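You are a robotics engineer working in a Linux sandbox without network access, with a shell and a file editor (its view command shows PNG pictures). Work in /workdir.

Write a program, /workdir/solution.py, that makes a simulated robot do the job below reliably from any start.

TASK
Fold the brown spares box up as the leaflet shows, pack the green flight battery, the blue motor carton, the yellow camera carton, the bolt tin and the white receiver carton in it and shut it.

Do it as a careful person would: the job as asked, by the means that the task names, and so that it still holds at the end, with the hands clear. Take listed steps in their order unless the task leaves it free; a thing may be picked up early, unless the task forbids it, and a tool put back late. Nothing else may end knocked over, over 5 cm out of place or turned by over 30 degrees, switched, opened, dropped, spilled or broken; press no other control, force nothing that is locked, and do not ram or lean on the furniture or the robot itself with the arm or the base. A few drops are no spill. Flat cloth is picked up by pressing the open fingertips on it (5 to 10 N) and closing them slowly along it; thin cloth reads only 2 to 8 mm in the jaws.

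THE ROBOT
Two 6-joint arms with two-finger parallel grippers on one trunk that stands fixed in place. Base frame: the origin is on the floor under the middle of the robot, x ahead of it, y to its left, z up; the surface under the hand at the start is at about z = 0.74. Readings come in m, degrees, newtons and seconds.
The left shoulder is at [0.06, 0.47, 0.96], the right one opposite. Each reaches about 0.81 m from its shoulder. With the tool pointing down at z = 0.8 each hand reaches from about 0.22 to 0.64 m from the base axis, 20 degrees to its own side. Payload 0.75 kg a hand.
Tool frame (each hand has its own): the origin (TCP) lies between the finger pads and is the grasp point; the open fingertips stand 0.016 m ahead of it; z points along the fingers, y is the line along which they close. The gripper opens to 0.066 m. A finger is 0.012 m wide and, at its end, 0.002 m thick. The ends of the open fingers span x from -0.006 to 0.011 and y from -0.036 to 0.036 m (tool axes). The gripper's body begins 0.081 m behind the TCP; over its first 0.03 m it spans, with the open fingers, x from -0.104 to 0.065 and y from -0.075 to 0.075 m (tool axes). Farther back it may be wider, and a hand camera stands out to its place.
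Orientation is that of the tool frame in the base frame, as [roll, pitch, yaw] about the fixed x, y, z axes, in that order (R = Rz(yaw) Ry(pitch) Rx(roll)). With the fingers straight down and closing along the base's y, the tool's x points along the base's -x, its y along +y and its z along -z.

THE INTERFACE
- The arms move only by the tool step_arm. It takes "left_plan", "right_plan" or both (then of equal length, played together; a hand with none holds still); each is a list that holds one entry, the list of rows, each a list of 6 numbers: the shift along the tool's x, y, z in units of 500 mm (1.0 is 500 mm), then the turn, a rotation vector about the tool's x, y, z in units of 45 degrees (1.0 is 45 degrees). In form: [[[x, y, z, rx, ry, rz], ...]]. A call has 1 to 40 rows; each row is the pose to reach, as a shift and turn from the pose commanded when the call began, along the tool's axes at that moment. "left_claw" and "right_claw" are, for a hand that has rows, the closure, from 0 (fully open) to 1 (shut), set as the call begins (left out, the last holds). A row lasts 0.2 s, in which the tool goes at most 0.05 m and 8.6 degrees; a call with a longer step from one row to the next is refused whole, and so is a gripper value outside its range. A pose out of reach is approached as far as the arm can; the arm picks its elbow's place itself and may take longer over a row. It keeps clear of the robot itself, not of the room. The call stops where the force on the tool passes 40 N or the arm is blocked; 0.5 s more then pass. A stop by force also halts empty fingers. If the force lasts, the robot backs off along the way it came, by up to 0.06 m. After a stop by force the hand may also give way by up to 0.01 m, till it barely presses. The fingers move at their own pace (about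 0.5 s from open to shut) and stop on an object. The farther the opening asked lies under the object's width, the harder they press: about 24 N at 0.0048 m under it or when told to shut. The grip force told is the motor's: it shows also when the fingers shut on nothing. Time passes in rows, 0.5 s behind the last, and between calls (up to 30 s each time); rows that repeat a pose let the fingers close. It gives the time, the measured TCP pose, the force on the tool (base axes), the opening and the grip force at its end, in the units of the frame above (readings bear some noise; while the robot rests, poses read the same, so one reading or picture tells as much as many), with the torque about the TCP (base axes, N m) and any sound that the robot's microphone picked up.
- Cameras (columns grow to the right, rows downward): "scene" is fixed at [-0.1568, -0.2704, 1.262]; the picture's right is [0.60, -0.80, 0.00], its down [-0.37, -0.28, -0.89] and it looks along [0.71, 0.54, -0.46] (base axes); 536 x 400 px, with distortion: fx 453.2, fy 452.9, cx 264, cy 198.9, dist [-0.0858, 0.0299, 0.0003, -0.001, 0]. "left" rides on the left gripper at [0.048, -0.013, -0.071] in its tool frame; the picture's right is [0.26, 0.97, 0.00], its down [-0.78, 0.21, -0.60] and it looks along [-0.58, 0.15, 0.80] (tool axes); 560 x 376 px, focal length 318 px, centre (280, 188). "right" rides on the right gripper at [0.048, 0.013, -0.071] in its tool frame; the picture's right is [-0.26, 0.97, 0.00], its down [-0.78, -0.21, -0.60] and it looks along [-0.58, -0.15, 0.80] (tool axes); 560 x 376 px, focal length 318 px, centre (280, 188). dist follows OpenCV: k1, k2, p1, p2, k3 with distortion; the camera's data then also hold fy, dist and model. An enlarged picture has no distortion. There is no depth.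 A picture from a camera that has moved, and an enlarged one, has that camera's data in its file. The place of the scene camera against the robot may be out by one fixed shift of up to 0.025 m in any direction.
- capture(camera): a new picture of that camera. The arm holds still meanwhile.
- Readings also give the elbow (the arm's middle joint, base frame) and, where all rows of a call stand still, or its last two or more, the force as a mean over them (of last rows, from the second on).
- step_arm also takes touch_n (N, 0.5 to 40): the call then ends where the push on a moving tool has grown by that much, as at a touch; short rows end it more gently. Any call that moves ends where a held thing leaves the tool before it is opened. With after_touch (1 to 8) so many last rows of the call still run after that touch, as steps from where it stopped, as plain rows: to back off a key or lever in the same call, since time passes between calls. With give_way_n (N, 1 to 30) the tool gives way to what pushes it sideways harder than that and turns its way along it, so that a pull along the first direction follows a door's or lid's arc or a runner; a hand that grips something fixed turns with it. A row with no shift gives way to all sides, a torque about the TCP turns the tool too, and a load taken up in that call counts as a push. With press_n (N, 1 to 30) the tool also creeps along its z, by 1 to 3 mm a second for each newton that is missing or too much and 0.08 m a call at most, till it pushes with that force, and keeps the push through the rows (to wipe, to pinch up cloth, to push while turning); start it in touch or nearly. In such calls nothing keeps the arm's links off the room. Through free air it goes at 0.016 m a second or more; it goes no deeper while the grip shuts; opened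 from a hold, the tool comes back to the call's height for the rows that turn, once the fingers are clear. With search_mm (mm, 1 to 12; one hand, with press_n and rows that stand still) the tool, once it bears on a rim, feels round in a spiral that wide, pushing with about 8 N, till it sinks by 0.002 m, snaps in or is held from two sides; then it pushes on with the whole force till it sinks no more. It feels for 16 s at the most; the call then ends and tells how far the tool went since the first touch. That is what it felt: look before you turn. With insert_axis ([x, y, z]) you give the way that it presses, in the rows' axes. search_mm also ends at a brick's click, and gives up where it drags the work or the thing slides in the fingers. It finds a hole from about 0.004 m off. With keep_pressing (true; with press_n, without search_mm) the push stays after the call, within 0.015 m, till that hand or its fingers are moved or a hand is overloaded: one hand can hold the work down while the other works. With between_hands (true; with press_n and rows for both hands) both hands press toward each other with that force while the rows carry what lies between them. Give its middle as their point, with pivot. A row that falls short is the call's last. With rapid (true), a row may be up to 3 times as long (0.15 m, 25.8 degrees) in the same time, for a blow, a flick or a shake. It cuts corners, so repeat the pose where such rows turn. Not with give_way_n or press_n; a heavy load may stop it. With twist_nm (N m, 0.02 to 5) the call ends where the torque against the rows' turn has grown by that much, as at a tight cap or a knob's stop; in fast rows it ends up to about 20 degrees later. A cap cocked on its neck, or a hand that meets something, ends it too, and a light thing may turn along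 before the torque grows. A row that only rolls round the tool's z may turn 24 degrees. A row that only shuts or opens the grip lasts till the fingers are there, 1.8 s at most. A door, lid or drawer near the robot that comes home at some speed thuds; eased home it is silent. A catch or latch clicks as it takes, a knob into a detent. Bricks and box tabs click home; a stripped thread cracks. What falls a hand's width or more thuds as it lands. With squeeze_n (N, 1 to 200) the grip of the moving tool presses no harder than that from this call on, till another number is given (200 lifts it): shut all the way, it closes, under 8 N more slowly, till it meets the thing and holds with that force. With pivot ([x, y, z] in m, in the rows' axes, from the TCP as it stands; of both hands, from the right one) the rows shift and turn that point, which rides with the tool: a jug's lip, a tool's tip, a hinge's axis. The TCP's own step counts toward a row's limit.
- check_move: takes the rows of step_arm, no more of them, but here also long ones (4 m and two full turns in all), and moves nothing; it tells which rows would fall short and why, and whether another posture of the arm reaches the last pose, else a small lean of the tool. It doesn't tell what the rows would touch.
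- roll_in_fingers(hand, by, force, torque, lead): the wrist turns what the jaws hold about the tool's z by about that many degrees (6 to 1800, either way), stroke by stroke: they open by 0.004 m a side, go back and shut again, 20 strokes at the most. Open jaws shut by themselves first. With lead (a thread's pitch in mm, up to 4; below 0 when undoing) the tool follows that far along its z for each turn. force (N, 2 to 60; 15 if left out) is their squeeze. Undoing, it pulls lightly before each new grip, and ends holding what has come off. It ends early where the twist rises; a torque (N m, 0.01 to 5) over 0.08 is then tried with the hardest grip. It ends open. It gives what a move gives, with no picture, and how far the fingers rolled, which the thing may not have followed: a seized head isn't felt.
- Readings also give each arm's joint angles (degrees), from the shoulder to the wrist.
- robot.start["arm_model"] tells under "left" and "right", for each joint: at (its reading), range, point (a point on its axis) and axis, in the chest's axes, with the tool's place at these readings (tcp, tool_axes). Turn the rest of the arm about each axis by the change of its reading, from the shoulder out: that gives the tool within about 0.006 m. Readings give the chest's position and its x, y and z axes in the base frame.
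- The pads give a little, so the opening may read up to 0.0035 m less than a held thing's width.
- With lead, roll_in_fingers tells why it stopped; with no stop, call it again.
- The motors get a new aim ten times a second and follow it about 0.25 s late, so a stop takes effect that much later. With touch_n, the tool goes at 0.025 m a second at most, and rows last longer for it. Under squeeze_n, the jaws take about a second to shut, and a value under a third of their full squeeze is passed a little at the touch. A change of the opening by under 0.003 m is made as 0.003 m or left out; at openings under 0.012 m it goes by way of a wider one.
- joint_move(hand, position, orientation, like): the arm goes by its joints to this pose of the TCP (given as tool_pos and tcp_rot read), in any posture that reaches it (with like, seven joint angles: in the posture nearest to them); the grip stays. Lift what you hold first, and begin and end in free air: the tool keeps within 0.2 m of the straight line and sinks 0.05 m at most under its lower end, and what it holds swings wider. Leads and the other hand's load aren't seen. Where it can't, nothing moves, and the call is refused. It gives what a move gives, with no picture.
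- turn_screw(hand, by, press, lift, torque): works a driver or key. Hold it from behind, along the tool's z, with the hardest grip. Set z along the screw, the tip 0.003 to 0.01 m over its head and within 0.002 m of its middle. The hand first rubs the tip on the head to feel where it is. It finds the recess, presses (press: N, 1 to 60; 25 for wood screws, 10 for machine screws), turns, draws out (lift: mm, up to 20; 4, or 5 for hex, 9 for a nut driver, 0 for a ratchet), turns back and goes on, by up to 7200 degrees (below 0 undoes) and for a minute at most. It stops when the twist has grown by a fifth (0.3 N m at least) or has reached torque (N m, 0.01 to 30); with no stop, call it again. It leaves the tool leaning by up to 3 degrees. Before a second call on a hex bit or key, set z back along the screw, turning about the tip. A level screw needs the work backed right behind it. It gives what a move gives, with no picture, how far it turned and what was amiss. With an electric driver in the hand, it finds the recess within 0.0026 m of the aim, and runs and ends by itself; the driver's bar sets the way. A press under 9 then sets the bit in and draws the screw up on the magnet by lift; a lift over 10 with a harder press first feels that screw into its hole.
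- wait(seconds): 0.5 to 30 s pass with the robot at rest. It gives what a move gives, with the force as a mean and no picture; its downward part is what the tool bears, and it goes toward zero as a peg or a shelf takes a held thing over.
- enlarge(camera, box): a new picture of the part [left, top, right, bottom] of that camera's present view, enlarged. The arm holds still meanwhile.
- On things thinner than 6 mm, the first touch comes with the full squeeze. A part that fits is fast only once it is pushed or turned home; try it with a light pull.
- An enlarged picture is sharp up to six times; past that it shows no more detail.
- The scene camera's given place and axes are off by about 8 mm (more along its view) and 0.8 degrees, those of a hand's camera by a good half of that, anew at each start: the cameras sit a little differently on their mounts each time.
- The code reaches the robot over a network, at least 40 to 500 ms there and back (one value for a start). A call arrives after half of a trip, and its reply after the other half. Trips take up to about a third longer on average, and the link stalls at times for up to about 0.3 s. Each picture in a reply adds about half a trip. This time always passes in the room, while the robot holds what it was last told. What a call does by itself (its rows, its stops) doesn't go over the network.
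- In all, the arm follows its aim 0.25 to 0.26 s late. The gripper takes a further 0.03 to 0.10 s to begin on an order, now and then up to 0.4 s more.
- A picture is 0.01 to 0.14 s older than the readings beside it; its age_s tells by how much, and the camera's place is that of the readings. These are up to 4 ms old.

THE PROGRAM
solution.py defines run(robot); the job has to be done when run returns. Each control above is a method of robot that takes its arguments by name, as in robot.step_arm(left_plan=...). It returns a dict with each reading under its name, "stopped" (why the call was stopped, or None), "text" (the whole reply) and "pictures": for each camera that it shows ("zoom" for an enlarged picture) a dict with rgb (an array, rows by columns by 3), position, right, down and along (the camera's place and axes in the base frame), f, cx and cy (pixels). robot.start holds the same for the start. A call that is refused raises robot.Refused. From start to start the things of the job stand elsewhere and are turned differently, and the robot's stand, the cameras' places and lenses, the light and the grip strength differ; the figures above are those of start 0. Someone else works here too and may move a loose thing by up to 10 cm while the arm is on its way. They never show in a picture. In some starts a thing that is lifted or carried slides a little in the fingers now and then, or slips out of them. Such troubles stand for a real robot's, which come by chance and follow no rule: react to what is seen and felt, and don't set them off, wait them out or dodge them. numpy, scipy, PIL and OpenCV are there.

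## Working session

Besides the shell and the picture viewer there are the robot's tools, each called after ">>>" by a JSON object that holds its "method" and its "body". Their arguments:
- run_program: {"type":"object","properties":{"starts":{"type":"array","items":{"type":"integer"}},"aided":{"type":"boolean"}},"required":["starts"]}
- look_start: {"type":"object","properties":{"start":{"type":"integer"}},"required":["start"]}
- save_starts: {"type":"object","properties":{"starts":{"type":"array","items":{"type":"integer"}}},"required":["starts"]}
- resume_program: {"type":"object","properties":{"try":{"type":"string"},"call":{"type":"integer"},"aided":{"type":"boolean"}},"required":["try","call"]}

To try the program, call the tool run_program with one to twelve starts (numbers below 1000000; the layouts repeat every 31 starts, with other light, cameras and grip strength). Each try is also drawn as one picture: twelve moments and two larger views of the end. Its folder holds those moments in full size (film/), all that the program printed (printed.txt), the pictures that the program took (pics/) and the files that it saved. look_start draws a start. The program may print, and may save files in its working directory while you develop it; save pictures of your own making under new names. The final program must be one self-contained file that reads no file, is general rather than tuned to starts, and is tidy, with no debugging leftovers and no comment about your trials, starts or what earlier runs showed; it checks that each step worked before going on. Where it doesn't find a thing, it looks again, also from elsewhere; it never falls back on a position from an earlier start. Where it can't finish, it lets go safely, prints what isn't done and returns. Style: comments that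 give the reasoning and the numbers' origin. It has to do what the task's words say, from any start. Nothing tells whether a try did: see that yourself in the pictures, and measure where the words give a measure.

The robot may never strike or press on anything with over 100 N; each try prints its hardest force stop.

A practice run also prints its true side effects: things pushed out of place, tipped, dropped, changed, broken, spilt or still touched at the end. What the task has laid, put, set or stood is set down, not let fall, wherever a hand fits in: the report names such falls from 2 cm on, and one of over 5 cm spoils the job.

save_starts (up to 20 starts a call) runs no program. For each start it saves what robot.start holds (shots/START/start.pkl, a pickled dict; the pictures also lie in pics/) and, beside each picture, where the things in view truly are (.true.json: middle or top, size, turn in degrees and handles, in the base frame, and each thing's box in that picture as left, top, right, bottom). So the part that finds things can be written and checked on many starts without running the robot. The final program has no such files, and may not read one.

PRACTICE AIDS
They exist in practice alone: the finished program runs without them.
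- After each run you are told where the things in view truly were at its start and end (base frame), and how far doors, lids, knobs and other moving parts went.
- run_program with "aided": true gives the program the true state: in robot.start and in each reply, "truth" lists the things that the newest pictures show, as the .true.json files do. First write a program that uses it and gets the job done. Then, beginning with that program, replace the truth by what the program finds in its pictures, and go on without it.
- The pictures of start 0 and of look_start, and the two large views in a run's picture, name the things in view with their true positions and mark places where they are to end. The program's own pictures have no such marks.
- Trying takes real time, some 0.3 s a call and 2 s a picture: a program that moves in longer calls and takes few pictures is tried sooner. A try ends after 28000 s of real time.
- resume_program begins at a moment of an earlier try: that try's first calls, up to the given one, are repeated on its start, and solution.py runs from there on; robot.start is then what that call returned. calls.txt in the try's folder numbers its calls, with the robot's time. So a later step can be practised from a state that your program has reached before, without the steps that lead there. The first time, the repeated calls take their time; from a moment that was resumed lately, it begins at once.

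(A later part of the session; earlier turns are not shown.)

```bash
cd /workdir && cat src/kin.py src/lens.py src/arm.py
```

```text
from functools import lru_cache

import cv2
import numpy as np
from scipy.optimize import least_squares
from scipy.spatial.transform import Rotation as Rot

MM = 1e-3
X, Y, Z = np.eye(3)


# ---------------------------------------------------------------- geometry

def unit(v):
    v = np.asarray(v, float)
    return v / np.linalg.norm(v)


def rot(axis, deg):
    return cv2.Rodrigues(unit(axis) * np.radians(deg))[0]


def rotvec(R):
    return Rot.from_matrix(R).as_rotvec()


def pose(R=None, p=(0, 0, 0)):
    T = np.eye(4)
    if R is not None:
        T[:3, :3] = R
    T[:3, 3] = p
    return T


def inv(T):
    return pose(T[:3, :3].T, -T[:3, :3].T @ T[:3, 3])


def apply(T, points):
    return np.asarray(points, float) @ T[:3, :3].T + T[:3, 3]


def nudge(x):
    """The pose of a shift x[:3] (m) and a rotation vector x[3:] (radians)."""
    return pose(cv2.Rodrigues(np.array(x[3:6], float))[0], x[:3])


def hinge(point, axis, deg):
    R = rot(axis, deg)
    return pose(R, point - R @ np.asarray(point, float))


def shifted(T, d):
    return pose(T[:3, :3], T[:3, 3] + d)


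def gap(A, B):
    """Distance (m) and angle (degrees) between two poses."""
    c = (np.trace(A[:3, :3].T @ B[:3, :3]) - 1) / 2
    return np.linalg.norm(A[:3, 3] - B[:3, 3]), np.degrees(np.arccos(np.clip(c, -1, 1)))


def blend(A, B, t, about=(0, 0, 0)):
    """The pose at t between A and B; the point 'about' (tool axes) goes straight."""
    R = A[:3, :3] @ cv2.Rodrigues(t * rotvec(A[:3, :3].T @ B[:3, :3]))[0]
    return pose(R, (1 - t) * apply(A, about) + t * apply(B, about) - R @ about)


def spin(i, a):
    """Rotation by a (radians) about the coordinate axis i."""
    j, k = (i + 1) % 3, (i + 2) % 3
    R = np.eye(3)
    R[j, j] = R[k, k] = np.cos(a)
    R[k, j] = np.sin(a)
    R[j, k] = -R[k, j]
    return R


def on_table(x, y, heading, height):
    return pose(spin(2, heading), (x, y, height))


def heading_of(T):
    return np.arctan2(T[1, 0], T[0, 0])


class Chain:
    """Kinematics of one arm. The link lengths are those of robot.start["arm_model"];
    its third joint is fixed and left out. The right arm mirrors the left."""

    UPPER, FORE, HAND = np.array([0.06, 0, 0.3]), 0.3, 0.2
    FLANGE = np.array([[0, 0, 1.0], [0, 1, 0], [-1, 0, 0]])

    def __init__(self, side, start):
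        model = start["arm_model"][side]
        self.sign = -1.0 if side == "left" else 1.0
        self.shoulder = np.add(model["point"][1], start["chest position"])
        self.limits = np.radians(np.delete(model["range"], 2, 0))

    def links(self, q):
        """Tool pose, joint axes and a point on each axis."""
        s = self.sign
        waist = spin(2, s * q[0])
        elbow = self.shoulder + waist @ spin(1, q[1]) @ self.UPPER
        fore = waist @ spin(1, q[1] + q[2] - np.pi / 2)
        wrist = elbow + fore[:, 0] * self.FORE
        rolled = fore @ spin(0, s * q[3])
        hand = rolled @ spin(1, q[4]) @ spin(0, s * q[5])
        axes = [s * Z, waist[:, 1], waist[:, 1], s * fore[:, 0], rolled[:, 1], s * hand[:, 0]]
        points = [self.shoulder, self.shoulder, elbow, wrist, wrist, wrist]
        return pose(hand @ self.FLANGE, wrist + hand[:, 0] * self.HAND), np.array(axes), np.array(points)

    def forward(self, q):
        return self.links(q)[0]

    def inverse(self, T, near=None):
        """Joint angles for T with the elbow up, or None. Of the two wrist postures it takes
        the one nearest to 'near', else the one with the wrist bent down."""
        s = self.sign
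        w = T[:3, 3] - T[:3, 2] * self.HAND - self.shoulder
        heading, r, d = np.arctan2(w[1], w[0]), np.hypot(w[0], w[1]), np.linalg.norm(w)
        upper = np.linalg.norm(self.UPPER)
        c = (upper ** 2 + d ** 2 - self.FORE ** 2) / (2 * upper * d)
        if abs(c) > 1:
            return None
        lean = np.arctan2(r, w[2]) - np.arccos(c) - np.arctan2(self.UPPER[0], self.UPPER[2])
        elbow = spin(1, lean) @ self.UPPER
        pitch = np.arctan2(elbow[2] - w[2], r - elbow[0])
        M = (spin(2, heading) @ spin(1, pitch)).T @ T[:3, :3] @ self.FLANGE.T
        both = [np.array([s * heading, lean, pitch - lean + np.pi / 2,
                          s * np.arctan2(k * M[1, 0], -k * M[2, 0]),
                          k * np.arccos(np.clip(M[0, 0], -1, 1)),
                          s * np.arctan2(k * M[0, 1], k * M[0, 2])]) for k in (1, -1)]
        return both[0] if near is None else min(both, key=lambda q: np.abs(q - near).sum())
from kin import *
# ---------------------------------------------------------------- cameras

def pixels(shot, points):
    """Columns and rows of points given in the camera's axes."""
    z = np.maximum(points[..., 2], 1e-3)
    x, y = points[..., 0] / z, points[..., 1] / z
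    if "dist" in shot:
        k1, k2, p1, p2, k3 = shot["dist"]
        r2 = np.minimum(x * x + y * y, 1.5)
        s = 1 + k1 * r2 + k2 * r2 ** 2 + k3 * r2 ** 3
        x, y = x * s + 2 * p1 * x * y + p2 * (r2 + 2 * x * x), y * s + p1 * (r2 + 2 * y * y) + 2 * p2 * x * y
    return np.stack([shot["f"] * x + shot["cx"], shot.get("fy", shot["f"]) * y + shot["cy"]], -1) - 0.5


def sample(image, uv):
    uv = uv.astype(np.float32)
    return cv2.remap(image, uv[..., 0], uv[..., 1], cv2.INTER_LINEAR, borderMode=cv2.BORDER_REPLICATE)


def in_view(shot, uv, rim=3):
    h, w = shot["rgb"].shape[:2]
    return (uv[..., 0] > rim) & (uv[..., 0] < w - 1 - rim) & (uv[..., 1] > rim) & (uv[..., 1] < h - 1 - rim)


def painted(shot, solids):
    """The pixels that convex solids cover, each given by points on it."""
    mask, view = np.zeros(shot["rgb"].shape[:2], np.uint8), inv(shot["pose"])
    for points in solids:
        points = apply(view, points)
        points = points[points[:, 2] > 0.02]
        if len(points) > 2:
            cv2.fillConvexPoly(mask, cv2.convexHull(np.int32(pixels(shot, points) * 16)), 1, shift=4)
    return mask
from kin import *
from lens import *
# ---------------------------------------------------------------- the arms

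class Trouble(Exception):
    """A step did not work."""


class Stopped(Trouble):
    """The robot ended a move by itself."""


class Slipped(Stopped):
    """What the fingers held has left them."""


# The fingers as the scene camera shows them (tool axes, m): each ends in an edge 10 mm wide and
# 1.3 mm thick, 16 mm ahead of the TCP. From there back the inner face falls away by 0.095, the
# outer face by 0.43, and the two narrow sides by 0.2 (+x) and 0.35 (-x).
TIP = np.array([3.6, 0, 16]) * MM
OPEN = 66 * MM


def finger(k, width=OPEN):
    """The middle of the inner edge of the fingertip on the side k (+1 or -1) of the tool's y."""
    return TIP + [0, k * width / 2, 0]


@lru_cache
def hand_points(width):
    """Points on the hand's skin (tool axes), about 7 mm apart on the fingers, which come first."""
    points = []
    for k in (-1, 1):
        for d in range(0, 85, 7):
            inner, outer = width / MM / 2 + 0.095 * d, width / MM / 2 + min(1.3 + 0.43 * d, 30)
            xs = np.linspace(max(-1.4 - 0.35 * d, -28), 8.6 + 0.2 * d, 2 + d // 14)
            points += [(x, k * y, 16 - d) for x in xs for y in (inner, outer)]
    # the jaws' rail, the camera, its bracket on the other side, and the wrist
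    for xs, half, z in (((-22, 22), 77, -74), ((48, 65), 35, -62), ((-104, -80, -55), 25, -94), ((-35, 35), 35, -170)):
        points += [(x, y, z - dz) for x in xs for y in np.linspace(-half, half, 7) for dz in (0, 30)]
    return np.array(points) * MM


def claw_for(width):
    return float(np.clip(1 - width / OPEN, 0, 1))


def tool(point, at, along, across):
    """Tool pose with its own 'point' at 'at', the fingers along 'along', y near 'across'."""
    z = unit(along)
    y = unit(across - z * np.dot(across, z))
    R = np.c_[np.cross(y, z), y, z]
    return pose(R, at - R @ point)


class Arm:
    """One arm, driven by where its fingers truly are.

    A joint comes to rest short of its command by its friction and its sag, both measured from
    commands and readings in free air, so every row is sent that much farther. The zero errors
    of the joints and the camera's seat are found anew at each start (see calibrate)."""

    FRICTION = np.radians([0.13, 1.0, 0.36, 0.08, 0.16, 0.15])
    SAG = np.radians([0, 2.88, 1.45, 2.4, 2.0, 0])  # per metre of level lever
    STIFFNESS = np.array([170, 195, 300, 75, 135, 10.0])  # N m per radian
    press, press_at = 0.0, TIP  # newtons with which this point of the tool bears down
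    drag = np.zeros(3)  # how hard it pulls along the table meanwhile, as a share of that
    pinning = False  # it holds the blank down while the other hand works
    lost = False  # after a stop the commanded pose is known to some millimetres only

    def __init__(self, side, start):
        self.side = side
        self.chain = Chain(side, start)
        self.zero = np.zeros(6)   # true joint angles less the readings
        self.seat = np.eye(4)     # true tool frame in the frame that the joints give
        self.read(start)
        self.told_mount = inv(self.reading) @ camera_pose(start["pictures"][side])
        self.mount = self.told_mount
        self.command = self.reading
        self.aim = self.q         # joint angles last aimed at
        self.slack = np.zeros(6)  # where each joint stands in its friction band, -1 to 1
        self.drift = np.zeros(3)  # what the command has to lie beside the model's

    def read(self, reply):
        R = Rot.from_euler("xyz", reply[self.side + "_tcp_rot"], degrees=True).as_matrix()
        self.reading = pose(R, reply[self.side + "_tool_pos"])
        coarse = np.radians(np.delete(reply[self.side + "_joint angles"], 2))
        fine = self.chain.inverse(self.reading, coarse)
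        self.q = fine if fine is not None and np.abs(fine - coarse).max() < 0.03 else coarse
        self.width = reply[self.side + "_gripper_width"]
        self.force = np.array(reply[self.side + "_ft_force"])

    def true(self, q):
        return self.chain.forward(q + self.zero) @ self.seat

    @property
    def now(self):
        return self.true(self.q)

    @property
    def goal(self):
        return self.true(self.aim)

    def solve(self, T, near=None):
        q = self.chain.inverse(T @ inv(self.seat), near)
        return None if q is None else q - self.zero

    def margin(self, q):
        """How many degrees q keeps from the joints' ends, a straight elbow (11.3) and the
        wrist's singular posture; below 0 it should not be used."""
        if q is None:
            return -180.0
        low, high = self.chain.limits.T
        return np.degrees(min((q - low).min() - 0.07, (high - q).min() - 0.07, q[2] - 0.40, q[4] - 0.14))

    def sag(self, q):
        T, axes, points = self.chain.links(q)
        loads = np.array([points[3]] * 3 + [T[:3, 3]] * 3)
        return self.SAG * (np.cross(loads - points, Z) * axes).sum(1)

    def lean(self, q):
        """How far each joint is to be sent beyond q for the hand to bear down."""
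        T, axes, points = self.chain.links(q)
        force = self.press * (self.drag - Z)
        return np.cross(axes, apply(T, self.press_at) - points) @ force / self.STIFFNESS

    def lead(self, q, slack):
        """How far each joint is to be sent ahead for its friction. The shoulder's grows with the
        arm's weight on it; where the hand bears down, the table carries much of that."""
        wrist = self.chain.links(q)[2][3] - self.chain.shoulder
        lead = self.FRICTION * slack
        lead[1] *= (0.33 + 1.8 * np.hypot(*wrist[:2])) * (1 - min(self.press / 17, 1) * (0.7 if slack[1] < 0 else 0.2))
        return lead

    def rows(self, path, loaded):
        """Commands for a path of joint angles. Under load the reading lags on purpose, so the
        path goes on from the last aim; in free air it goes on from the reading."""
        last, slack, out = self.aim if loaded else self.q, self.slack, []
        for q in path:
            slack = np.clip(slack + (q - last) / np.radians(0.1), -1, 1)
            T = self.chain.forward(q + self.sag(q) + self.lean(q) + self.lead(q, slack))
            out.append((shifted(T, self.drift), q, slack))
            last = q
        return out


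class Rig:
    """The robot with both its arms."""

    ROW, TURN = 0.048, 8.3  # the most that a row may go, m and degrees

    def __init__(self, robot):
        self.robot = robot
        self.left, self.right = self.arms = [Arm(s, robot.start) for s in ("left", "right")]
        self.text = ""

    def other(self, arm):
        return self.left if arm is self.right else self.right

    def call(self, name, **args):
        try:
            reply = getattr(self.robot, name)(**args)
        except self.robot.Refused as refusal:
            raise Trouble(f"the robot refused a move: {refusal}") from None
        if "left_tool_pos" in reply:
            for arm in self.arms:
                arm.read(reply)
            self.text += reply["text"]
        return reply

    def jump(self, arm, q):
        """Go by the joints, in free air. It also makes the commanded pose known exactly."""
        T = arm.chain.forward(q + arm.sag(q))
        self.call("joint_move", hand=arm.side, position=T[:3, 3].tolist(),
                  orientation=Rot.from_matrix(T[:3, :3]).as_euler("xyz", degrees=True).tolist(),
                  like=np.insert(np.degrees(q), 2, 0).tolist())
        arm.command, arm.aim, arm.drift, arm.lost = T, q, np.zeros(3), False
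        arm.slack = np.clip((q - arm.q) / arm.FRICTION, -1, 1)

    def play(self, paths, width=None, loaded=False, rest=1, **options):
        """Send {arm: joint angles for each row}."""
        n = max(len(p) for p in paths.values()) + rest
        plans = {a: a.rows(list(p) + [p[-1]] * (n - len(p)), loaded) for a, p in paths.items()}
        steps = {a: [] for a in plans}
        for i in range(n):  # split the rows that the friction's lead has made too long
            before = {a: plans[a][i - 1][0] if i else a.command for a in plans}
            parts = max(int(max(np.divide(gap(before[a], plans[a][i][0]), (self.ROW, self.TURN)))) + 1
                        for a in plans)
            for a in plans:
                T, q, slack = plans[a][i]
                steps[a] += [(blend(before[a], T, (k + 1) / parts), q, slack) for k in range(parts)]
        for a, w in (width or {}).items():
            options[a.side + "_claw"] = claw_for(w)
        for first in range(0, len(next(iter(steps.values()))), 40):
            args = dict(options)
            for a in steps:
                moves = [inv(a.command) @ s[0] for s in steps[a][first:first + 40]]
                args[a.side + "_plan"] = [[np.r_[D[:3, 3] / 0.5, np.degrees(rotvec(D[:3, :3])) / 45].tolist()
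                                           for D in moves]]
            stopped = self.call("step_arm", **args)["stopped"]
            if stopped:  # both hands' commands are now their measured poses
                for a in self.arms:
                    a.command, a.aim = a.chain.forward(a.q + a.sag(a.q)), a.q
                    a.slack, a.lost = np.zeros(6), True
                for a in self.arms:
                    if a.pinning and a not in paths:
                        self.play({a: [a.aim]}, loaded=True, rest=0)
                    else:
                        a.press, a.pinning = 0.0, False
                raise (Slipped if "left the tool" in stopped else Stopped)(stopped)
            for a in steps:
                a.command, a.aim, a.slack = steps[a][first:first + 40][-1]

    def trace(self, arm, poses, step=0.01, about=TIP):
        """Joint angles along straight lines through the poses, 'step' m (or 300 degrees
        for each metre of it) a row."""
        T, q, path = arm.goal, arm.aim, []
        for goal in poses:
            d = np.linalg.norm(apply(goal, about) - apply(T, about))
            n = int(max(d / step, gap(T, goal)[1] / min(7.0, 500 * step))) + 1
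            for k in range(n):
                q = arm.solve(blend(T, goal, (k + 1) / n, about), q)
                if q is None:
                    raise Trouble(f"the {arm.side} hand does not reach {goal[:3, 3].round(3)}")
                path.append(q)
            T = goal
        return path

    def move(self, arm, *poses, step=0.01, about=TIP, width=None, **options):
        return self.play({arm: self.trace(arm, poses, step, about)},
                         None if width is None else {arm: width}, **options)

    def swing(self, arm, *stations, width=None):
        """A free move through these joint angles, straight in the joints, 33 mm a row at the most."""
        fine = np.vstack([np.linspace(a, b, 9)[:-1] for a, b in zip((arm.aim,) + stations, stations)] + [stations[-1]])
        poses = [arm.true(q) for q in fine]
        rows = np.cumsum([0] + [max(np.divide(gap(a, b), (0.033, 7.2))) + 1e-6 for a, b in zip(poses, poses[1:])])
        marks = np.linspace(0, rows[-1], int(rows[-1]) + 2)[1:]
        self.play({arm: np.array([np.interp(marks, rows, joint) for joint in fine.T]).T}, None if width is None else {arm: width})
        if gap(arm.now, arm.goal)[0] > 0.025:
            arm.aim, arm.lost = arm.q, True
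            raise Trouble(f"the {arm.side} hand did not get where it was sent")

    def settle(self, arm, within=1 * MM, about=TIP, tries=4):
        """In free air, bring the reading to the aim; returns what is left."""
        for i in range(tries + 1):
            off = apply(arm.goal, about) - apply(arm.now, about)
            if np.linalg.norm(off) < within or i == tries:
                return off
            arm.drift = np.clip(arm.drift + 0.6 * off, -0.02, 0.02)
            self.play({arm: [arm.aim]})

    def grip(self, arm, width, rows=3, **options):
        return self.play({arm: [arm.aim] * rows}, {arm: width}, loaded=True, rest=0, **options)

    def look(self, arm=None):
        """A picture of a hand's camera, with the joint angles at which it was taken, or of the
        scene camera. "open" is 0 where the hand's own fingers may be."""
        name = arm.side if arm else "scene"
        shot = dict(self.call("capture", camera=name)["pictures"][name])
        shot["pose"], shot["open"] = camera_pose(shot), np.ones(shot["rgb"].shape[:2], np.uint8)
        if arm:
            q = arm.chain.inverse(shot["pose"] @ inv(arm.told_mount), arm.q)
            shot["q"] = arm.q if q is None else q
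            shot["pose"] = arm.true(shot["q"]) @ arm.mount
            points = hand_points(OPEN)
            fingers = [apply(arm.true(shot["q"]), points[(k * points[:, 1] > 0) & (points[:, 2] > -0.06)]) for k in (-1, 1)]
            shot["open"] -= cv2.dilate(painted(shot, fingers), np.ones((13, 13)))
        return shot


def camera_pose(shot):
    U, _, V = np.linalg.svd(np.c_[shot["right"], shot["down"], shot["along"]])
    return pose(U @ V, shot["position"])
```

```bash
cd /workdir && cat src/see.py src/box.py src/track.py
```

```text
from arm import *
# ---------------------------------------------------------------- pictures

def layers(shot):
    """Brightness and brownness. Card is far redder than blue under any lamp; the table, the
    walls and the robot are grey. The 60 keeps the grain of dark places down."""
    if "light" not in shot:
        rgb = shot["rgb"].astype(np.float32)
        shot["light"] = rgb.sum(2)
        shot["brown"] = (rgb[..., 0] - rgb[..., 2]) / (shot["light"] + 60)
    return shot["light"], shot["brown"]


def normals(shot, view, points, along, outward):
    """Pixels of edge points and the edges' normals in the picture, pointing outward."""
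    uv = pixels(shot, apply(view, points))
    t = pixels(shot, apply(view, points + along * MM)) - uv
    n = np.c_[t[:, 1], -t[:, 0]] / (np.linalg.norm(t, axis=1)[:, None] + 1e-9)
    out = pixels(shot, apply(view, points + outward * MM)) - uv
    return uv, n * np.sign((n * out).sum(1))[:, None]


def steepest_fall(image, uv, n, reach):
    """Where, within 'reach' pixels along each normal, the image falls most over 3 pixels."""
    k = np.arange(-reach - 2, reach + 2.1, 0.5)
    lines = uv[:, None] + k[None, :, None] * n[:, None]
    side = np.c_[n[:, 1], -n[:, 0]][:, None]
    values = sum(sample(image, lines + side * d) for d in (-1.5, 0, 1.5)) / 3
    fall = cv2.GaussianBlur(values[:, :-6] - values[:, 6:], (5, 1), 0)
    i, r = fall[:, 1:-1].argmax(1) + 1, np.arange(len(uv))
    a, b, c = fall[r, i - 1], fall[r, i], fall[r, i + 1]
    offset = k[i + 3] + np.clip(0.25 * (a - c) / np.minimum(a - 2 * b + c, -1e-6), -0.5, 0.5)
    return uv + offset[:, None] * n, b


class Edges:
    """Points of a model's edges and where a picture shows them."""

    def __init__(self, shot, points, n, hits, keep):
        self.shot, self.points, self.n, self.hits = shot, points[keep], n[keep], hits[keep]

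    def misfit(self, view):
        return ((pixels(self.shot, apply(view, self.points)) - self.hits) * self.n).sum(1)


def finger_edges(shot, view, reach):
    """The outline of the two open fingertips, dark against what lies behind."""
    points, along, outward = [], [], []
    for k in (-1, 1):
        for a, b, out in (((9.0, 35.2, 14), (13.0, 43.8, -6), (1, 0, 0)),
                          ((7.1, 33, 16), (0.1, 33, 16), (0, -1, 0)),
                          ((-2.1, 33.2, 14), (-10.2, 35.4, -9), (0, -1, 0))):
            a, b, out = np.multiply([a, b, out], [1, k, 1])
            points += list(np.linspace(a, b, 8) * MM)
            along += [unit(b - a)] * 8
            outward += [out] * 8
    points = np.array(points)
    uv, n = normals(shot, view, points, np.array(along), np.array(outward, float))
    hits, rise = steepest_fall(-layers(shot)[0], uv, n, reach)
    return Edges(shot, points, n, hits, rise > 50)


# Half the outline of the flat blank (mm), from a rectified picture of it. Origin: the middle of
# the floor panel, on the table; y runs toward the lid.
HALF = np.array([(36, -200), (38, -203), (69, -203), (71, -200), (90.8, -200), (94.3, -144), (100.3, -144),
                 (100.3, -148), (136.5, -148), (146, -128), (146, -89.2), (148, -89.2), (148, 89.2),
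                 (146, 89.2), (146, 128), (136.5, 148), (100.3, 148), (93, 149.6), (101, 151.3), (109.5, 157),
                 (118, 167.5), (127, 182), (135, 197.5), (135, 293), (93, 309.6), (92.7, 316.7), (87, 317),
                 (76, 359.6)]) * MM
OUTLINE = np.vstack([HALF, HALF[::-1] * [-1, 1]])
CARD = 3 * MM


def rim_points(polygon, step=6 * MM):
    """Points along the sides of a polygon (counter-clockwise), with the sides' directions."""
    points, along = [], []
    for a, b in zip(polygon, np.roll(polygon, -1, 0)):
        length = np.linalg.norm(b - a)
        if length > 8 * MM:
            n = int(length / step)
            points += list(a + (np.arange(n)[:, None] + 0.5) / n * (b - a))
            along += [(b - a) / length] * n
    return np.pad(points, ((0, 0), (0, 1))), np.pad(along, ((0, 0), (0, 1)))


def card_edges(shot, view, points, along, outward, reach):
    """Where card gives way to something grey that is not a dark finger in front of it."""
    light, brown = layers(shot)
    uv, n = normals(shot, view, points, along, outward)
    hits, fall = steepest_fall(brown, uv, n, reach)
    inner, outer = sample(light, hits[:, None] + np.array([-3, 3])[:, None] * n[:, None]).T
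    keep = (fall > 0.05) & in_view(shot, hits) & (outer > 0.45 * inner) & (apply(view, points)[:, 2] > 0.03)
    return Edges(shot, points, n, hits, keep)


def blank_edges(shot, view, reach):
    points, along = rim_points(OUTLINE)
    outward = np.cross(along, Z)
    # Where the cut face is in view, the outline is its lower edge.
    points[:, 2] = np.where(((inv(view)[:3, 3] - points) * outward).sum(1) > 0, 0, CARD)
    return card_edges(shot, view, points, along, outward, reach)


def fit_view(find, shot, view, reaches, doubt=(0.05, 0.1)):
    """Refine the pose of a model in the camera's axes, in ever narrower searches. 'doubt' is
    how far (m, radians) it may go for the cost of one pixel."""
    for reach in reaches:
        edges = find(shot, view, reach)
        x = least_squares(lambda x: np.r_[edges.misfit(nudge(x) @ view), x / np.repeat(doubt, 3)],
                          np.zeros(6), loss="cauchy", f_scale=max(0.4, reach / 8), x_scale=0.01, max_nfev=25).x
        view = nudge(x) @ view
    return view, find(shot, view, reaches[-1])


def calibrate(shots, blank):
    """Find each arm's zero errors and camera seat, and the blank's place, from pictures
    {arm: [shot]} that show the flat blank beyond the open fingers. Returns the blank's pose
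    and the median misfit in pixels."""
    seen = {}
    for arm, series in shots.items():
        bright = dict(series[0], rgb=np.percentile([s["rgb"] for s in series], 75, axis=0))
        bright.pop("light", None)
        starts = [pose(p=(x, y, 0)) @ inv(arm.mount) for x in (-0.006, 0.006) for y in (-0.006, 0.006)]
        fits = [fit_view(finger_edges, bright, v, (20, 10, 5, 2), (0.01, 0.003)) for v in starts]
        tips = max(fits, key=lambda f: (np.abs(f[1].misfit(f[0])) < 0.7).sum())[1]
        views = []
        for shot in series:
            view, edges = fit_view(blank_edges, shot, inv(shot["pose"]) @ shot["blank"], (20, 10, 5, 3))
            if (np.abs(edges.misfit(view)) < 0.7).sum() > 50:
                views.append((edges, view))
        seen[arm] = tips, views
    # The spreads are those of the robot's data sheet: wrist zeros 2 degrees, camera seat 4 mm and
    # 0.4 degrees. A picture's own pose may be off by 0.7 mm and 0.12 degrees (play in the gears).
    spread = np.r_[np.radians([0.6, 0.6, 0.6, 2, 2, 2]), [4 * MM] * 3, np.radians([0.45] * 3), [1 * MM] * 3]
    play = np.r_[[0.7 * MM] * 3, np.radians([0.12] * 3)]
    base = np.r_[blank[:2, 3], np.arctan2(blank[1, 0], blank[0, 0]), blank[2, 3]]

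    def whitened(edges, view):
        """The edges' own best view and the matrix that weighs a step from it."""
        fit = least_squares(lambda x: edges.misfit(nudge(x) @ view), np.zeros(6), loss="cauchy", f_scale=0.4, x_scale=0.01)
        info = fit.jac.T @ fit.jac / 0.6 ** 2 + np.eye(6)
        return nudge(fit.x) @ view, np.linalg.cholesky(np.linalg.inv(np.linalg.inv(info) + np.diag(play ** 2))).T

    measured = {arm: [(e.shot["q"], *whitened(e, view)) for e, view in views]
                for arm, (_, views) in seen.items()}

    def unpack(x):
        for i, arm in enumerate(seen):
            v = x[4 + 15 * i:19 + 15 * i] * spread
            arm.zero, arm.seat = v[:6], pose(p=v[12:])
            arm.mount = pose(p=v[6:9]) @ arm.told_mount @ nudge(np.r_[0, 0, 0, v[9:12]])
        return on_table(*(base + x[:4] * [0.03, 0.03, 0.1, 0.002]))

    def misfit(x):
        B, out = unpack(x), [x]
        for arm, (tips, _) in seen.items():
            out.append(tips.misfit(inv(arm.mount)) / 1.0)
            for q, view, weight in measured[arm]:
                D = inv(arm.true(q) @ arm.mount) @ B @ inv(view)
                out.append(weight @ np.r_[D[:3, 3], rotvec(D[:3, :3])])
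        return np.concatenate(out)

    fit = least_squares(misfit, np.zeros(4 + 15 * len(seen)), loss="soft_l1", f_scale=2)
    return unpack(fit.x), {arm: len(m) for arm, m in measured.items()}, np.sqrt(np.mean(fit.fun ** 2))
from see import *
# ---------------------------------------------------------------- the box

def mirrored(half):
    return list(half) + [(-x, y) for x, y in half[::-1]]


def panel_table():
    """name: (parent, a point of the crease, the way the flat panel leaves it, outline), in mm on
    the flat blank, from a rectified picture of it. The origin is the middle of the floor, on the
    table; y runs toward the lid."""
    table = {
        "floor": (None, (0, 0), (0, 1), mirrored([(96.5, -91.5), (96.5, 91.5)])),
        "front wall": ("floor", (0, -91.5), (0, -1), mirrored([(98.3, -142.6), (98.3, -91.5)])),
        "wall top": ("front wall", (0, -142.6), (0, -1), mirrored([(94.3, -148.9), (94.3, -142.6)])),
        "inner wall": ("wall top", (0, -148.9), (0, -1),
                       mirrored([(36, -200), (38, -203), (69, -203), (71, -200), (90.8, -200), (94, -148.9)])),
        "back wall": ("floor", (0, 91.5), (0, 1), mirrored([(96.5, 91.5), (96.5, 142.5)])),
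        "lid": ("back wall", (0, 142.5), (0, 1), mirrored([(92.7, 142.5), (92.7, 315.5)])),
        "lid flap": ("lid", (0, 315.5), (0, 1), mirrored([(87, 315.5), (76, 359.6)])),
    }
    ear = [(100.3, 88), (146, 88), (146, 128), (136.5, 148), (100.3, 148)]
    wing = [(92, 149.6), (101, 151.3), (109.5, 157), (118, 167.5), (127, 182), (135, 197.5), (135, 293), (92, 309.6)]
    for name, s in (("right", 1), ("left", -1)):
        def placed(outline, t=1):
            return [(s * x, t * y) for x, y in outline][::s * t]
        table[name + " side"] = ("floor", (s * 96.5, 0), (s, 0), placed([(96.5, -89.2), (148, -89.2), (148, 89.2), (96.5, 89.2)]))
        table[name + " front ear"] = (name + " side", (s * 123, -88), (0, -1), placed(ear, -1))
        table[name + " back ear"] = (name + " side", (s * 123, 88), (0, 1), placed(ear))
        table[name + " lid wing"] = ("lid", (s * 92, 245), (s, 0), placed(wing))
    return table


class Panel:
    def __init__(self, parent, point, outward, outline):
        self.parent, self.outline = parent, np.array(outline) * MM
        x = np.r_[outward, 0.0]
        # The crease's frame: x leaves it along the flat panel, z is up. Card bends at its middle.
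        self.crease = pose(np.c_[x, np.cross(Z, x), Z], np.r_[np.array(point) * MM, CARD / 2])
        self.rim, self.along = rim_points(self.outline)
        skin = np.vstack([np.pad(self.outline, ((0, 0), (0, 1))), self.rim[::4]])
        self.skin = np.vstack([skin, skin + Z * CARD])

    def folded(self, angle):
        return self.crease @ pose(spin(1, -np.radians(angle))) @ inv(self.crease)


PANELS = {name: Panel(*row) for name, row in panel_table().items()}


class Box:
    """Where the box is and how far each crease is bent."""

    def __init__(self, place, angles=None):
        self.place = place
        self.angle = dict.fromkeys(PANELS, 0.0) | (angles or {})

    def bent(self, angles):
        return Box(self.place, self.angle | angles)

    def frame(self, name):
        """Takes points of the flat blank to where they are on this panel."""
        panel = PANELS[name]
        return self.place if panel.parent is None else self.frame(panel.parent) @ panel.folded(self.angle[name])

    def crease(self, name):
        return self.frame(PANELS[name].parent) @ PANELS[name].crease

    def slabs(self):
        """For each panel, points all round it."""
        return [apply(self.frame(name), panel.skin) for name, panel in PANELS.items()]
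from box import *
# ---------------------------------------------------------------- finding the box

def colours(shot):
    """Brightness as a share of the table's, brownness beyond the table's, and tint (how far green
    lies under the mean of red and blue). The table is what is grey and not dark."""
    if "colours" not in shot:
        rgb = cv2.GaussianBlur(shot["rgb"].astype(np.float32), (3, 3), 0)
        light = rgb.sum(2)
        brown, tint = (rgb @ np.float32([[1, 1], [0, -2], [-1, 1]]) / (light[..., None] + 60)).transpose(2, 0, 1)
        grey = (np.abs(brown - 0.01) < 0.07) & (np.abs(tint) < 0.04) & (light > 200) & (shot["open"] > 0)
        level = np.percentile(brown[grey], 35) if grey.any() else 0.0
        grey &= np.abs(brown - level) < 0.02
        shot["colours"] = light / (np.median(light[grey]) if grey.any() else 350.0), brown - np.float32(level), tint
    return shot["colours"]


def evidence(shot):
    """+1 where a picture shows card or wood, -1 where it shows something grey like the table, 0 at
    the robot and at all that has a colour. Under any lamp card is 0.13 browner than the table."""
    if "evidence" not in shot:
        light, brown, tint = colours(shot)
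        known = (light > np.where(brown > 0.06, 0.25, 0.5)) & (np.abs(tint + 0.01) < 0.06) & (np.abs(brown - 0.08) < 0.14)
        shot["evidence"] = np.float32(np.clip((brown - 0.06) / 0.03, -1, 1) * known * shot["open"])
    return shot["evidence"]


class Ground:
    """The table from above, in cells of 5 mm."""

    CELL = 5 * MM
    LOW = np.array([0.1, -0.7])
    SHAPE = (160, 320)
    EDGE = 0.32  # the table's near edge lies before this x, wherever the robot stands

    def __init__(self, height):
        self.height = height
        self.points = np.dstack([np.indices(self.SHAPE).transpose(1, 2, 0) * self.CELL + self.LOW,
                                 np.full(self.SHAPE, height)])
        self.votes = np.zeros(self.SHAPE + (3,), np.float32)  # seen at all, as table, as wood

    def drape(self, shot, image):
        """An image of this camera, laid on the table; 0 where the camera does not look."""
        points = apply(inv(shot["pose"]), self.points)
        uv = pixels(shot, points)
        seen = in_view(shot, uv) & (points[..., 2] > 0.6 * np.linalg.norm(points, axis=2))
        return (sample(image, uv).T * seen.T).T

    def find(self, box, shots, near=None):
        """Slide and turn the box's outline over the pictures. Returns its best place and the
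        share of the outline and of a grey rim round it that fits there."""
        seen = np.float32(np.clip(sum(self.drape(s, evidence(s)) for s in shots), -1, 1))
        headings, allowed = np.radians(range(0, 360, 3)), 1
        if near is not None:
            headings = heading_of(near) + np.radians(range(-9, 10, 3))
            allowed = np.linalg.norm(self.points - near[:3, 3], axis=2) < 0.09
        slabs, found = Box(np.eye(4), box.angle).slabs(), []
        for heading in headings:
            inside = np.zeros((161, 161), np.uint8)
            for slab in slabs:
                cells = (slab @ spin(2, heading).T)[:, 1::-1] / self.CELL + 80
                cv2.fillConvexPoly(inside, cv2.convexHull(np.int32(cells * 16)), 1, shift=4)
            rim = np.ones((11, 11))
            stencil = (2 * np.float32(inside) - cv2.dilate(inside, rim)) * (1 - 0.7 * np.float32(cv2.erode(inside, rim)))
            fits = cv2.filter2D(seen, -1, stencil / np.abs(stencil).sum(), borderType=cv2.BORDER_CONSTANT) * allowed
            found.append((fits.max(), heading, np.unravel_index(fits.argmax(), fits.shape)))
        share, heading, cell = max(found)
        return pose(spin(2, heading), self.points[cell]), share

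    def add(self, shot, box):
        """Count what a picture shows of each cell; the box hides what lies behind it."""
        light, brown, tint = colours(shot)
        grey = (np.abs(brown) < 0.035) & (np.abs(tint) < 0.035) & (np.abs(light - 0.95) < 0.42)
        shown = shot["open"] * (1 - cv2.dilate(painted(shot, box.slabs()), np.ones((7, 7))))
        self.votes += self.drape(shot, np.float32(np.dstack([shown, shown * grey, shown * (evidence(shot) > 0.5)])))

    def clear(self, box):
        """Under the box and just round it there is nothing else."""
        under = np.zeros(self.SHAPE, np.uint8)
        for slab in box.slabs():
            cv2.fillConvexPoly(under, cv2.convexHull(np.int32((slab[:, :2] - self.LOW)[:, ::-1] / self.CELL + 0.5)), 1)
        self.votes[cv2.dilate(under, np.ones((5, 5))) > 0] = 99, 99, 0

    def update(self, goods=()):
        """How far each cell lies from all that is on the table ('to_things'), and from all but the
        goods and the board that they stand on ('to_tall'). What was not seen counts as a thing."""
        seen, grey, wood = self.votes.transpose(2, 0, 1)
        x = self.points[..., 0]
        bare = (grey > 0.45 * seen + 0.1) | (x < self.EDGE)
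        under = np.zeros(self.SHAPE, bool)
        for thing in goods:
            under |= thing.distance(self.points) < 0.025
        parts = cv2.connectedComponents(np.uint8((wood > 0.45 * seen + 0.1) | under))[1]
        self.board = np.isin(parts, parts[under]) & ~bare

        def distance(free):
            things = cv2.morphologyEx(np.uint8(~free), cv2.MORPH_OPEN, np.ones((3, 3)))
            return (cv2.distanceTransform(1 - things, cv2.DIST_L2, 5) - cv2.distanceTransform(things, cv2.DIST_L2, 5)) * self.CELL

        self.to_things, self.to_tall = distance(bare), distance(bare | self.board)

    def at(self, cells, points):
        i = np.clip(np.rint((points[..., :2] - self.LOW) / self.CELL).astype(int), 0, np.array(self.SHAPE) - 1)
        return cells[i[..., 0], i[..., 1]]


def outline_edges(box, shot, reach):
    """For each panel, the edges that the camera sees against the table. Of a cut edge's two
    corners, that one counts whose one face is turned to the camera and the other away."""
    cover, found, expected = np.float32(painted(shot, box.slabs())), {}, 0
    for name, panel in PANELS.items():
        view = inv(shot["pose"]) @ box.frame(name)
        eye, outward = inv(view)[:3, 3], np.cross(panel.along, Z)
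        upper = (eye[2] > CARD / 2) != (((eye - panel.rim) * outward).sum(1) > 0)
        points, outward = panel.rim + np.outer(upper, Z) * CARD, outward + np.outer(2 * upper - 1, Z)
        uv, n = normals(shot, view, points, panel.along, outward)
        beyond = uv[:, None] + np.array([2.5, 6])[:, None] * n[:, None]
        free = (sample(cover, beyond).sum(1) == 0) & in_view(shot, uv, 8) & (apply(view, points)[:, 2] > 0.05)
        free &= sample(shot["open"], beyond).all(1)
        if free.any():
            found[name] = card_edges(shot, view, points[free], panel.along[free], outward[free], reach)
            expected += (sample(evidence(shot), beyond[free])[:, 1] != 0).sum()
    return found, expected


def refit(box, shot, loose):
    """Fit the box's place and the creases {name: (least, most)} to a picture. Returns the box and
    the share of its outline that the picture bears out."""
    for reach in (26, 13, 6, 3):
        if reach in (26, 6):
            for name, (least, most) in loose.items():
                trials = [box.bent({name: a}) for a in np.arange(least, most + 1, 3.0)]
                box = max(trials, key=lambda b: np.vdot(np.float32(painted(shot, b.slabs())), evidence(shot))
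                          - 3 * abs(b.angle[name] - box.angle[name]))
        edges, expected = outline_edges(box, shot, reach)

        def moved(x):
            return Box(box.place @ on_table(x[0] * 0.01, x[1] * 0.01, x[2] * 0.07, 0),
                       box.angle | {name: box.angle[name] + 8 * a for name, a in zip(loose, x[3:])})

        def misfit(x):
            b = moved(x)
            return np.concatenate([x] + [e.misfit(inv(shot["pose"]) @ b.frame(name)) for name, e in edges.items()])

        fit = least_squares(misfit, np.zeros(3 + len(loose)), loss="cauchy", f_scale=max(0.7, reach / 6), max_nfev=12)
        box = moved(fit.x)
    return box, (np.abs(fit.fun[len(fit.x):]) < 1.6).sum() / max(expected, 40)
```

```bash
cd /workdir && cat src/goods.py src/bench.py src/survey.py
```

```text
from track import *
# ---------------------------------------------------------------- finding the goods

class Block:
    """Something box-shaped that stands on its 'place'."""

    def __init__(self, place, size):
        self.place, self.size = place, np.array(size, float)

    def distance(self, points):
        d = np.abs(apply(inv(self.place), points) - self.size * Z / 2) - self.size / 2
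        return np.linalg.norm(np.maximum(d, 0), axis=-1) + np.minimum(d.max(-1), 0)


# Length, width and height (mm) as pictures show them, and the paint: the range of its hue (degrees)
# and its least saturation; None for white or bare metal.
TIN = "bolt tin"
GOODS = {
    "green flight battery": ((75, 34, 29), (95, 158, 0.22)),
    "blue motor carton": ((44, 44, 27), (205, 248, 0.42)),
    "yellow camera carton": ((50, 36, 26), (42, 68, 0.53)),
    TIN: ((45, 45, 20), None),
    "white receiver carton": ((42, 30, 20), None),
}
BOARD = 6 * MM  # thickness of the wooden board that they come on


def paint(shot, hue):
    """1 where a picture has this hue; for None, where it is grey and brighter than the table, as
    the tops of the tin (1.3 to 1.5 times) and of the white carton (1.6) are."""
    if hue is None:
        light, brown, tint = colours(shot)
        return np.float32(np.clip((light - 1.1) / 0.16, 0, 1) * (np.abs(brown) < 0.05) * (np.abs(tint) < 0.06))
    h, s, v = cv2.split(cv2.cvtColor(np.float32(cv2.GaussianBlur(shot["rgb"], (3, 3), 0)), cv2.COLOR_RGB2HSV))
    return np.float32((h > hue[0]) & (h < hue[1]) & (s > hue[2]) & (v > 50))


def match(shot, name, size, foot, around, reach, cell, headings):
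    """Lay the picture on a level plane through the thing and slide its outline over that, up to
    'reach' from 'around'. A coloured thing shows its sides too, a bright one only its top.
    Returns the share of the outline that is filled, less that of a rim round it, and the place."""
    hue, half = GOODS[name][1], int(0.06 / cell)
    steps = np.arange(-int(reach / cell) - half, int(reach / cell) + half + 1) * cell
    level = foot + size[2] * (1 if hue is None else 0.5)
    plane = np.dstack(np.meshgrid(around[0] + steps, around[1] + steps, level, indexing="ij"))
    points = apply(inv(shot["pose"]), plane)
    uv = pixels(shot, points)
    seen = in_view(shot, uv) & (points[..., 2] > 0.05)

    def disc(diameter):
        return cv2.getStructuringElement(cv2.MORPH_ELLIPSE, (int(diameter / cell) | 1,) * 2)

    # The print leaves holes and notches in the paint; the hull of each small patch is free of them.
    image = sample(paint(shot, hue) * shot["open"], uv) * seen
    image = cv2.morphologyEx(np.uint8(image > 0.35), cv2.MORPH_CLOSE, disc(0.008))
    for patch in cv2.findContours(image, cv2.RETR_EXTERNAL, cv2.CHAIN_APPROX_SIMPLE)[0]:
        if cv2.minEnclosingCircle(patch)[1] * cell < 0.06:
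            cv2.fillConvexPoly(image, cv2.convexHull(patch), 1)
    ray = np.r_[around[:2], level] - shot["pose"][:3, 3]
    aside = ray[:2] / ray[2] * (foot + size[2] - level)
    angles = np.radians(range(0, 360, 10) if name == TIN else range(45, 360, 90))
    outline = np.c_[np.cos(angles), np.sin(angles)] * size[:2] / (2 if name == TIN else np.sqrt(2))
    found = []
    for heading in headings[:1] if name == TIN else headings:
        corners = outline @ spin(2, heading)[:2, :2].T
        cells = np.vstack([corners + aside, corners - aside])[:, ::-1] / cell + half
        inside = cv2.fillConvexPoly(np.zeros((2 * half + 1,) * 2, np.uint8), cv2.convexHull(np.int32(cells * 16)), 1, shift=4)
        rim = cv2.dilate(inside, disc(0.014)) - inside
        fits = cv2.matchTemplate(np.float32(image), np.float32(inside / inside.sum() - rim / rim.sum()), cv2.TM_CCORR)
        found.append((fits.max(), heading, np.unravel_index(fits.argmax(), fits.shape)))
    share, heading, (i, j) = max(found)
    return share, on_table(*plane[i + half, j + half, :2], heading, foot)


def spot(shot, name, size, table, around=None, reach=0.3):
    """How well the thing fits anywhere within 'reach' of 'around', and the thing as it lies there."""
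    around = shot["pose"][:3, 3] if around is None else around
    _, place = match(shot, name, size, table, around, reach, 3 * MM, np.radians(range(0, 180, 15)))
    angles = np.radians(range(0, 360, 10))
    ring = apply(place, np.c_[np.cos(angles), np.sin(angles), 0 * angles] * (size / 2 + 0.012))
    foot = table + BOARD * ((sample(evidence(shot), pixels(shot, apply(inv(shot["pose"]), ring))[None]) > 0.5).mean() > 0.3)
    share, place = match(shot, name, size, foot, place[:3, 3], 0.012, MM, np.radians(range(0, 180, 3)))
    for other, (its_size, hue) in GOODS.items():  # the tin and the white carton differ in shape only
        if hue == GOODS[name][1] and other != name:
            if match(shot, other, np.array(its_size) * MM, foot, place[:3, 3], 0.008, MM, np.radians(range(0, 180, 6)))[0] > share:
                return 0.0, None
    return share, Block(place, size)
from goods import *
# ---------------------------------------------------------------- the work place

PARK = np.radians([5, 0, 75, 0, 95, 0])  # hand high beside the work, clear of the other arm
TRUNK = Block(pose(), (0.36, 1.2, 0.93))  # the robot keeps its hands out of this (from check_move)


def ease(arm, poses):
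    """The least margin of the joints over the poses; more than 20 degrees is of no use."""
    q, least = None, 20.0
    for T in poses:
        q = arm.solve(T, q)
        if q is None:
            return -180.0
        least = min(least, arm.margin(q))
    return least


def viewpoint(arm, eye, target, right):
    """The tool pose that puts the hand's camera at 'eye', looking at 'target'."""
    z = unit(target - eye)
    x = unit(right - z * np.dot(right, z))
    return pose(np.c_[x, np.cross(z, x), z], eye) @ inv(arm.mount)


class Bench:
    """What is known of the table, the box and the goods, and the free moves among them."""

    def __init__(self, rig):
        self.rig, self.ground = rig, Ground(0.74)
        self.box, self.goods = None, {}

    def blocks(self, arm, but=None):
        """The robot itself and the goods."""
        other = self.rig.other(arm).goal
        return [TRUNK, Block(other @ pose(p=(-0.02, 0, -0.2)), (0.17, 0.15, 0.14)),
                Block(other @ pose(p=(0, 0, -0.06)), (0.05, 0.1, 0.076))] + [t for name, t in self.goods.items() if name != but]

    def panels(self):
        spans = {name: (p.outline.min(0), p.outline.max(0)) for name, p in PANELS.items()}
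        return [Block(self.box.frame(name) @ pose(p=np.r_[(low + high) / 2, 0]), np.r_[high - low, CARD])
                for name, (low, high) in spans.items()]

    def room(self, poses, blocks, width=OPEN, spared=0.0):
        """How far the hand, but for the last 'spared' m of its fingers, keeps from all things at each
        pose. What is only known as a patch on the table is taken as 6.5 cm high, and as 30 cm at
        the back, where the leaflet stands."""
        skin = hand_points(width)
        skin = skin[skin[:, 2] <= TIP[2] - spared]
        points = np.array([apply(T, skin) for T in poses])
        height = points[..., 2] - self.ground.height
        apart = np.maximum(self.ground.at(self.ground.to_tall, points), height - np.where(points[..., 0] > 0.66, 0.3, 0.065))
        over = height + 0.8 * np.maximum(skin[:, 2] + 0.01, 0)  # the tips may touch the table
        return np.min([apart, over] + [b.distance(points) for b in blocks], axis=(0, 2))

    def best(self, arm, options, what, width=OPEN):
        """Of the options (cost, poses, way) for work on the box, the way that leaves the joints
        the most margin and the hand 8 mm of room."""
        blocks, panels, top, way = self.blocks(arm), self.panels(), -np.inf, None
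        for score, poses, this in sorted(((ease(arm, p) - cost, p, w) for cost, p, w in options), key=lambda o: -o[0]):
            if score <= top:
                break
            room = min(self.room(poses, blocks, width).min(), self.room(poses, panels, width, 0.075).min())
            score -= max(8 - room / MM, 0)
            if score > top:
                top, way = score, this
        if top < -25:
            raise Trouble(f"the {arm.side} hand finds no way to {what}")
        return way, top

    def travel(self, arm, goal, width=None, carried=None):
        """A free move to a pose or to joint angles. It is straight in the joints but for the
        shoulder, which lifts the hand over what is in the way."""
        rig, blocks = self.rig, self.blocks(arm, carried) + self.panels()
        if arm.lost:
            rig.jump(arm, arm.q)
        start, end = arm.aim, arm.solve(goal) if np.ndim(goal) == 2 else goal
        if end is None:
            raise Trouble(f"the {arm.side} hand does not reach {goal[:3, 3].round(3)}")
        t = np.linspace(0, 1, 19)
        ways = []
        for lift in np.radians(range(0, 41, 5)):
            path = start + np.outer(t, end - start) - np.outer(np.minimum(6 * np.minimum(t, 1 - t), 1) * lift, np.eye(6)[1])
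            rooms = self.room([arm.true(q) for q in path], blocks)
            wanted = np.minimum(0.05 if carried else 0.035, np.minimum(rooms[0] + 0.05 * t, rooms[-1] + 0.05 * (1 - t)) - 0.003)
            ways.append((min((rooms - wanted).min(), 0) - lift * MM, path))
            if np.all(rooms > wanted):
                break
        rig.swing(arm, *max(ways, key=lambda way: way[0])[1][[3, 15, 18]], width=width)

    def withdraw(self, arm):
        """Let go where the hand is, and leave: first back along the fingers, then up."""
        arm.press, arm.pinning, arm.aim = 0.0, False, arm.q
        back = arm.now @ pose(p=-Z * 0.02)
        self.rig.move(arm, shifted(arm.now, Z * 3 * MM), width=min(arm.width + 0.014, OPEN), squeeze_n=200)
        for rise in (0.07, 0.04, 0.01):
            if ease(arm, [back, shifted(back, Z * rise)]) > -4:
                self.rig.move(arm, back, shifted(back, Z * rise), step=0.015)
                break

    def until(self, done, step, what, tries=3):
        """Repeat a step until the check says that it has worked."""
        for _ in range(tries):
            try:
                step()
            except Trouble as trouble:
                print(f"{what}: {trouble}")
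                for arm in self.rig.arms:
                    if not arm.pinning and arm.now[2, 3] < self.ground.height + 0.14:
                        self.withdraw(arm)
            if done():
                return
        raise Trouble(f"could not {what}")

    def view(self, arm, target, slant=(0, 0, 0), distance=0.24):
        """A picture of this point, from above or, as 'slant' has it, from one side."""
        options = []
        for aside in [np.zeros(3)] + [rot(Z, a) @ X * r for a in range(0, 360, 45) for r in (0.25, 0.55, 0.9)]:
            for roll in range(0, 360, 30):
                T = viewpoint(arm, target + distance * unit(Z + slant + aside), target, rot(Z, roll) @ X)
                q = arm.solve(T)
                if arm.margin(q) > 3 and q[4] > 0.4:
                    options.append((np.linalg.norm((q - arm.aim) * [2, 2, 1, 1, 1, 0.7]) + 5 * np.linalg.norm(aside), T))
        blocks = self.blocks(arm) + self.panels()
        for _, T in sorted(options, key=lambda option: option[0]):
            if self.room([T], blocks)[0] > 0.025:
                self.travel(arm, T, OPEN)
                return self.rig.look(arm)
        raise Trouble(f"the {arm.side} hand finds no view of {target.round(2)}")

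    def track(self, point=(0, 0, 0), loose=None, slant=(0, 0, 0)):
        """Look at this point of the box (mm, its axes) and bring its model up to date. Where the
        picture does not bear the model out, look again from farther off and from other sides."""
        arm, loose = self.rig.left, loose or {}
        for turn in (None, 0, None, 120, None, 240, None):
            aside = slant + (0 * X if turn is None else rot(Z, turn) @ X * 0.3)
            shot = self.view(arm, apply(self.box.place, np.array(point) * MM), self.box.place[:3, :3] @ aside, 0.27 if turn is None else 0.38)
            box, share = refit(self.box, shot, loose)
            if share < 0.6 and turn is not None:
                box, share = refit(Box(self.ground.find(self.box, [shot])[0], self.box.angle), shot, loose)
            if share > 0.6:
                self.box = box
                if turn is None:
                    return self.box.angle
        raise Trouble("the box is not to be seen as expected")

    def sight(self, shot, name, around=None, reach=0.3):
        """Note where a picture shows this thing; True if it does."""
        share, thing = spot(shot, name, np.array(GOODS[name][0]) * MM, self.ground.height, around, reach)
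        if share > 0.78:
            self.goods[name] = thing
        return share > 0.78

    def seek(self, names):
        """Look for these goods: where they were last seen, then all over the table, from the right on."""
        missing = set(names)
        stations = [self.goods[name].place[:2, 3] for name in names if name in self.goods]
        stations += [(x, y) for y in (-0.16, -0.33, 0.02, 0.2, 0.38, 0.55) for x in (0.4, 0.56)]
        for x, y in stations:
            arm = self.rig.right if y < 0.03 else self.rig.left
            other = self.rig.other(arm)
            if abs(other.now[1, 3] - y) < 0.3:
                self.travel(other, PARK)
            shot = self.view(arm, np.array([x, y, self.ground.height]), distance=0.28)
            self.ground.add(shot, self.box)
            missing = {name for name in missing if not self.sight(shot, name, (x, y), 0.16)}
            if not missing:
                return
        raise Trouble(f"the {' and the '.join(sorted(missing))} could not be found")
from bench import *
# ---------------------------------------------------------------- looking round

def survey_poses(arm, blank, seed, count=7):
    """Views of the blank that lie far apart in the joints, so that each zero error shows."""
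    rng, found = np.random.default_rng(seed), []
    rim = apply(blank, rim_points(OUTLINE)[0])
    for _ in range(1500):
        target = apply(blank, [0, rng.uniform(-0.05, 0.22), 0])
        eye = target + rng.uniform([-0.2, -0.35, 0.2], [0.1, 0.35, 0.34])
        T = viewpoint(arm, eye, target, rot(Z, rng.uniform(0, 360)) @ X)
        q = arm.solve(T)
        if (arm.margin(q) > 8 and abs(q[3]) < 1.2 and T[2, 2] < -0.55 and T[2, 3] > blank[2, 3] + 0.13
                and 0.29 < T[0, 3] < 0.52 and apply(T, [-0.11, 0, -0.1])[0] < 0.6):
            p = apply(inv(T @ arm.mount), rim)
            # The fingers hide the picture's lower corners.
            clear = (p[:, 2] > 0) & (np.abs(p[:, 0]) < 0.8 * p[:, 2]) & (np.abs(p[:, 1]) < 0.55 * p[:, 2])
            clear &= (p[:, 1] < -0.2 * p[:, 2]) | (np.abs(p[:, 0]) < 0.35 * p[:, 2])
            found.append((clear.sum(), q))
    found = [q for _, q in sorted(found, key=lambda f: -f[0])[:max(2 * count, len(found) // 2)]]
    chosen = found[:1]
    while len(chosen) < min(count, len(found)):
        chosen.append(max(found, key=lambda q: min(np.linalg.norm((q - c) * [2, 2, 1, 1.5, 1.5, 0.7]) for c in chosen)))
    return sorted(chosen, key=lambda q: q[5])


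def survey(bench):
    """Find the blank, calibrate both arms on it, find the goods and map the table."""
    rig, flat, ground = bench.rig, Box(np.eye(4)), bench.ground
    for arm in rig.arms:
        rig.jump(arm, PARK)
    blank, share = ground.find(flat, [rig.look()])
    for attempt in range(3):
        if attempt or share < 0.4:  # look for it with the hands' cameras
            shots = []
            for arm in rig.arms:
                for turn in (-25, 15, 50):
                    rig.swing(arm, PARK + np.radians([turn, -10, 0, 0, -25, 0]), width=OPEN)
                    shots.append(rig.look(arm))
                rig.swing(arm, PARK)
            blank = ground.find(flat, shots)[0]
        shots = {arm: [] for arm in rig.arms}
        for arm in rig.arms:
            for q in survey_poses(arm, blank, attempt):
                rig.swing(arm, q, width=OPEN)
                shot = rig.look(arm)
                shots[arm].append(shot | {"blank": ground.find(flat, [shot], blank)[0]})
            rig.swing(arm, PARK)
        blank, counts, misfit = calibrate(shots, blank)
        if min(counts.values()) >= 4 and misfit < 1.3:
            break
        for arm in rig.arms:
            arm.zero, arm.seat, arm.mount = np.zeros(6), np.eye(4), arm.told_mount
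    else:
        raise Trouble("the flat box was not found")
    bench.box, bench.ground = Box(blank), Ground(blank[2, 3])
    for arm in rig.arms:
        for shot in shots[arm]:
            bench.ground.add(shot | {"pose": arm.true(shot["q"]) @ arm.mount}, bench.box)
    bench.ground.clear(bench.box)
    bench.ground.update()
    bench.seek(GOODS)
    bench.ground.update(bench.goods.values())
    bench.travel(rig.right, PARK)
```

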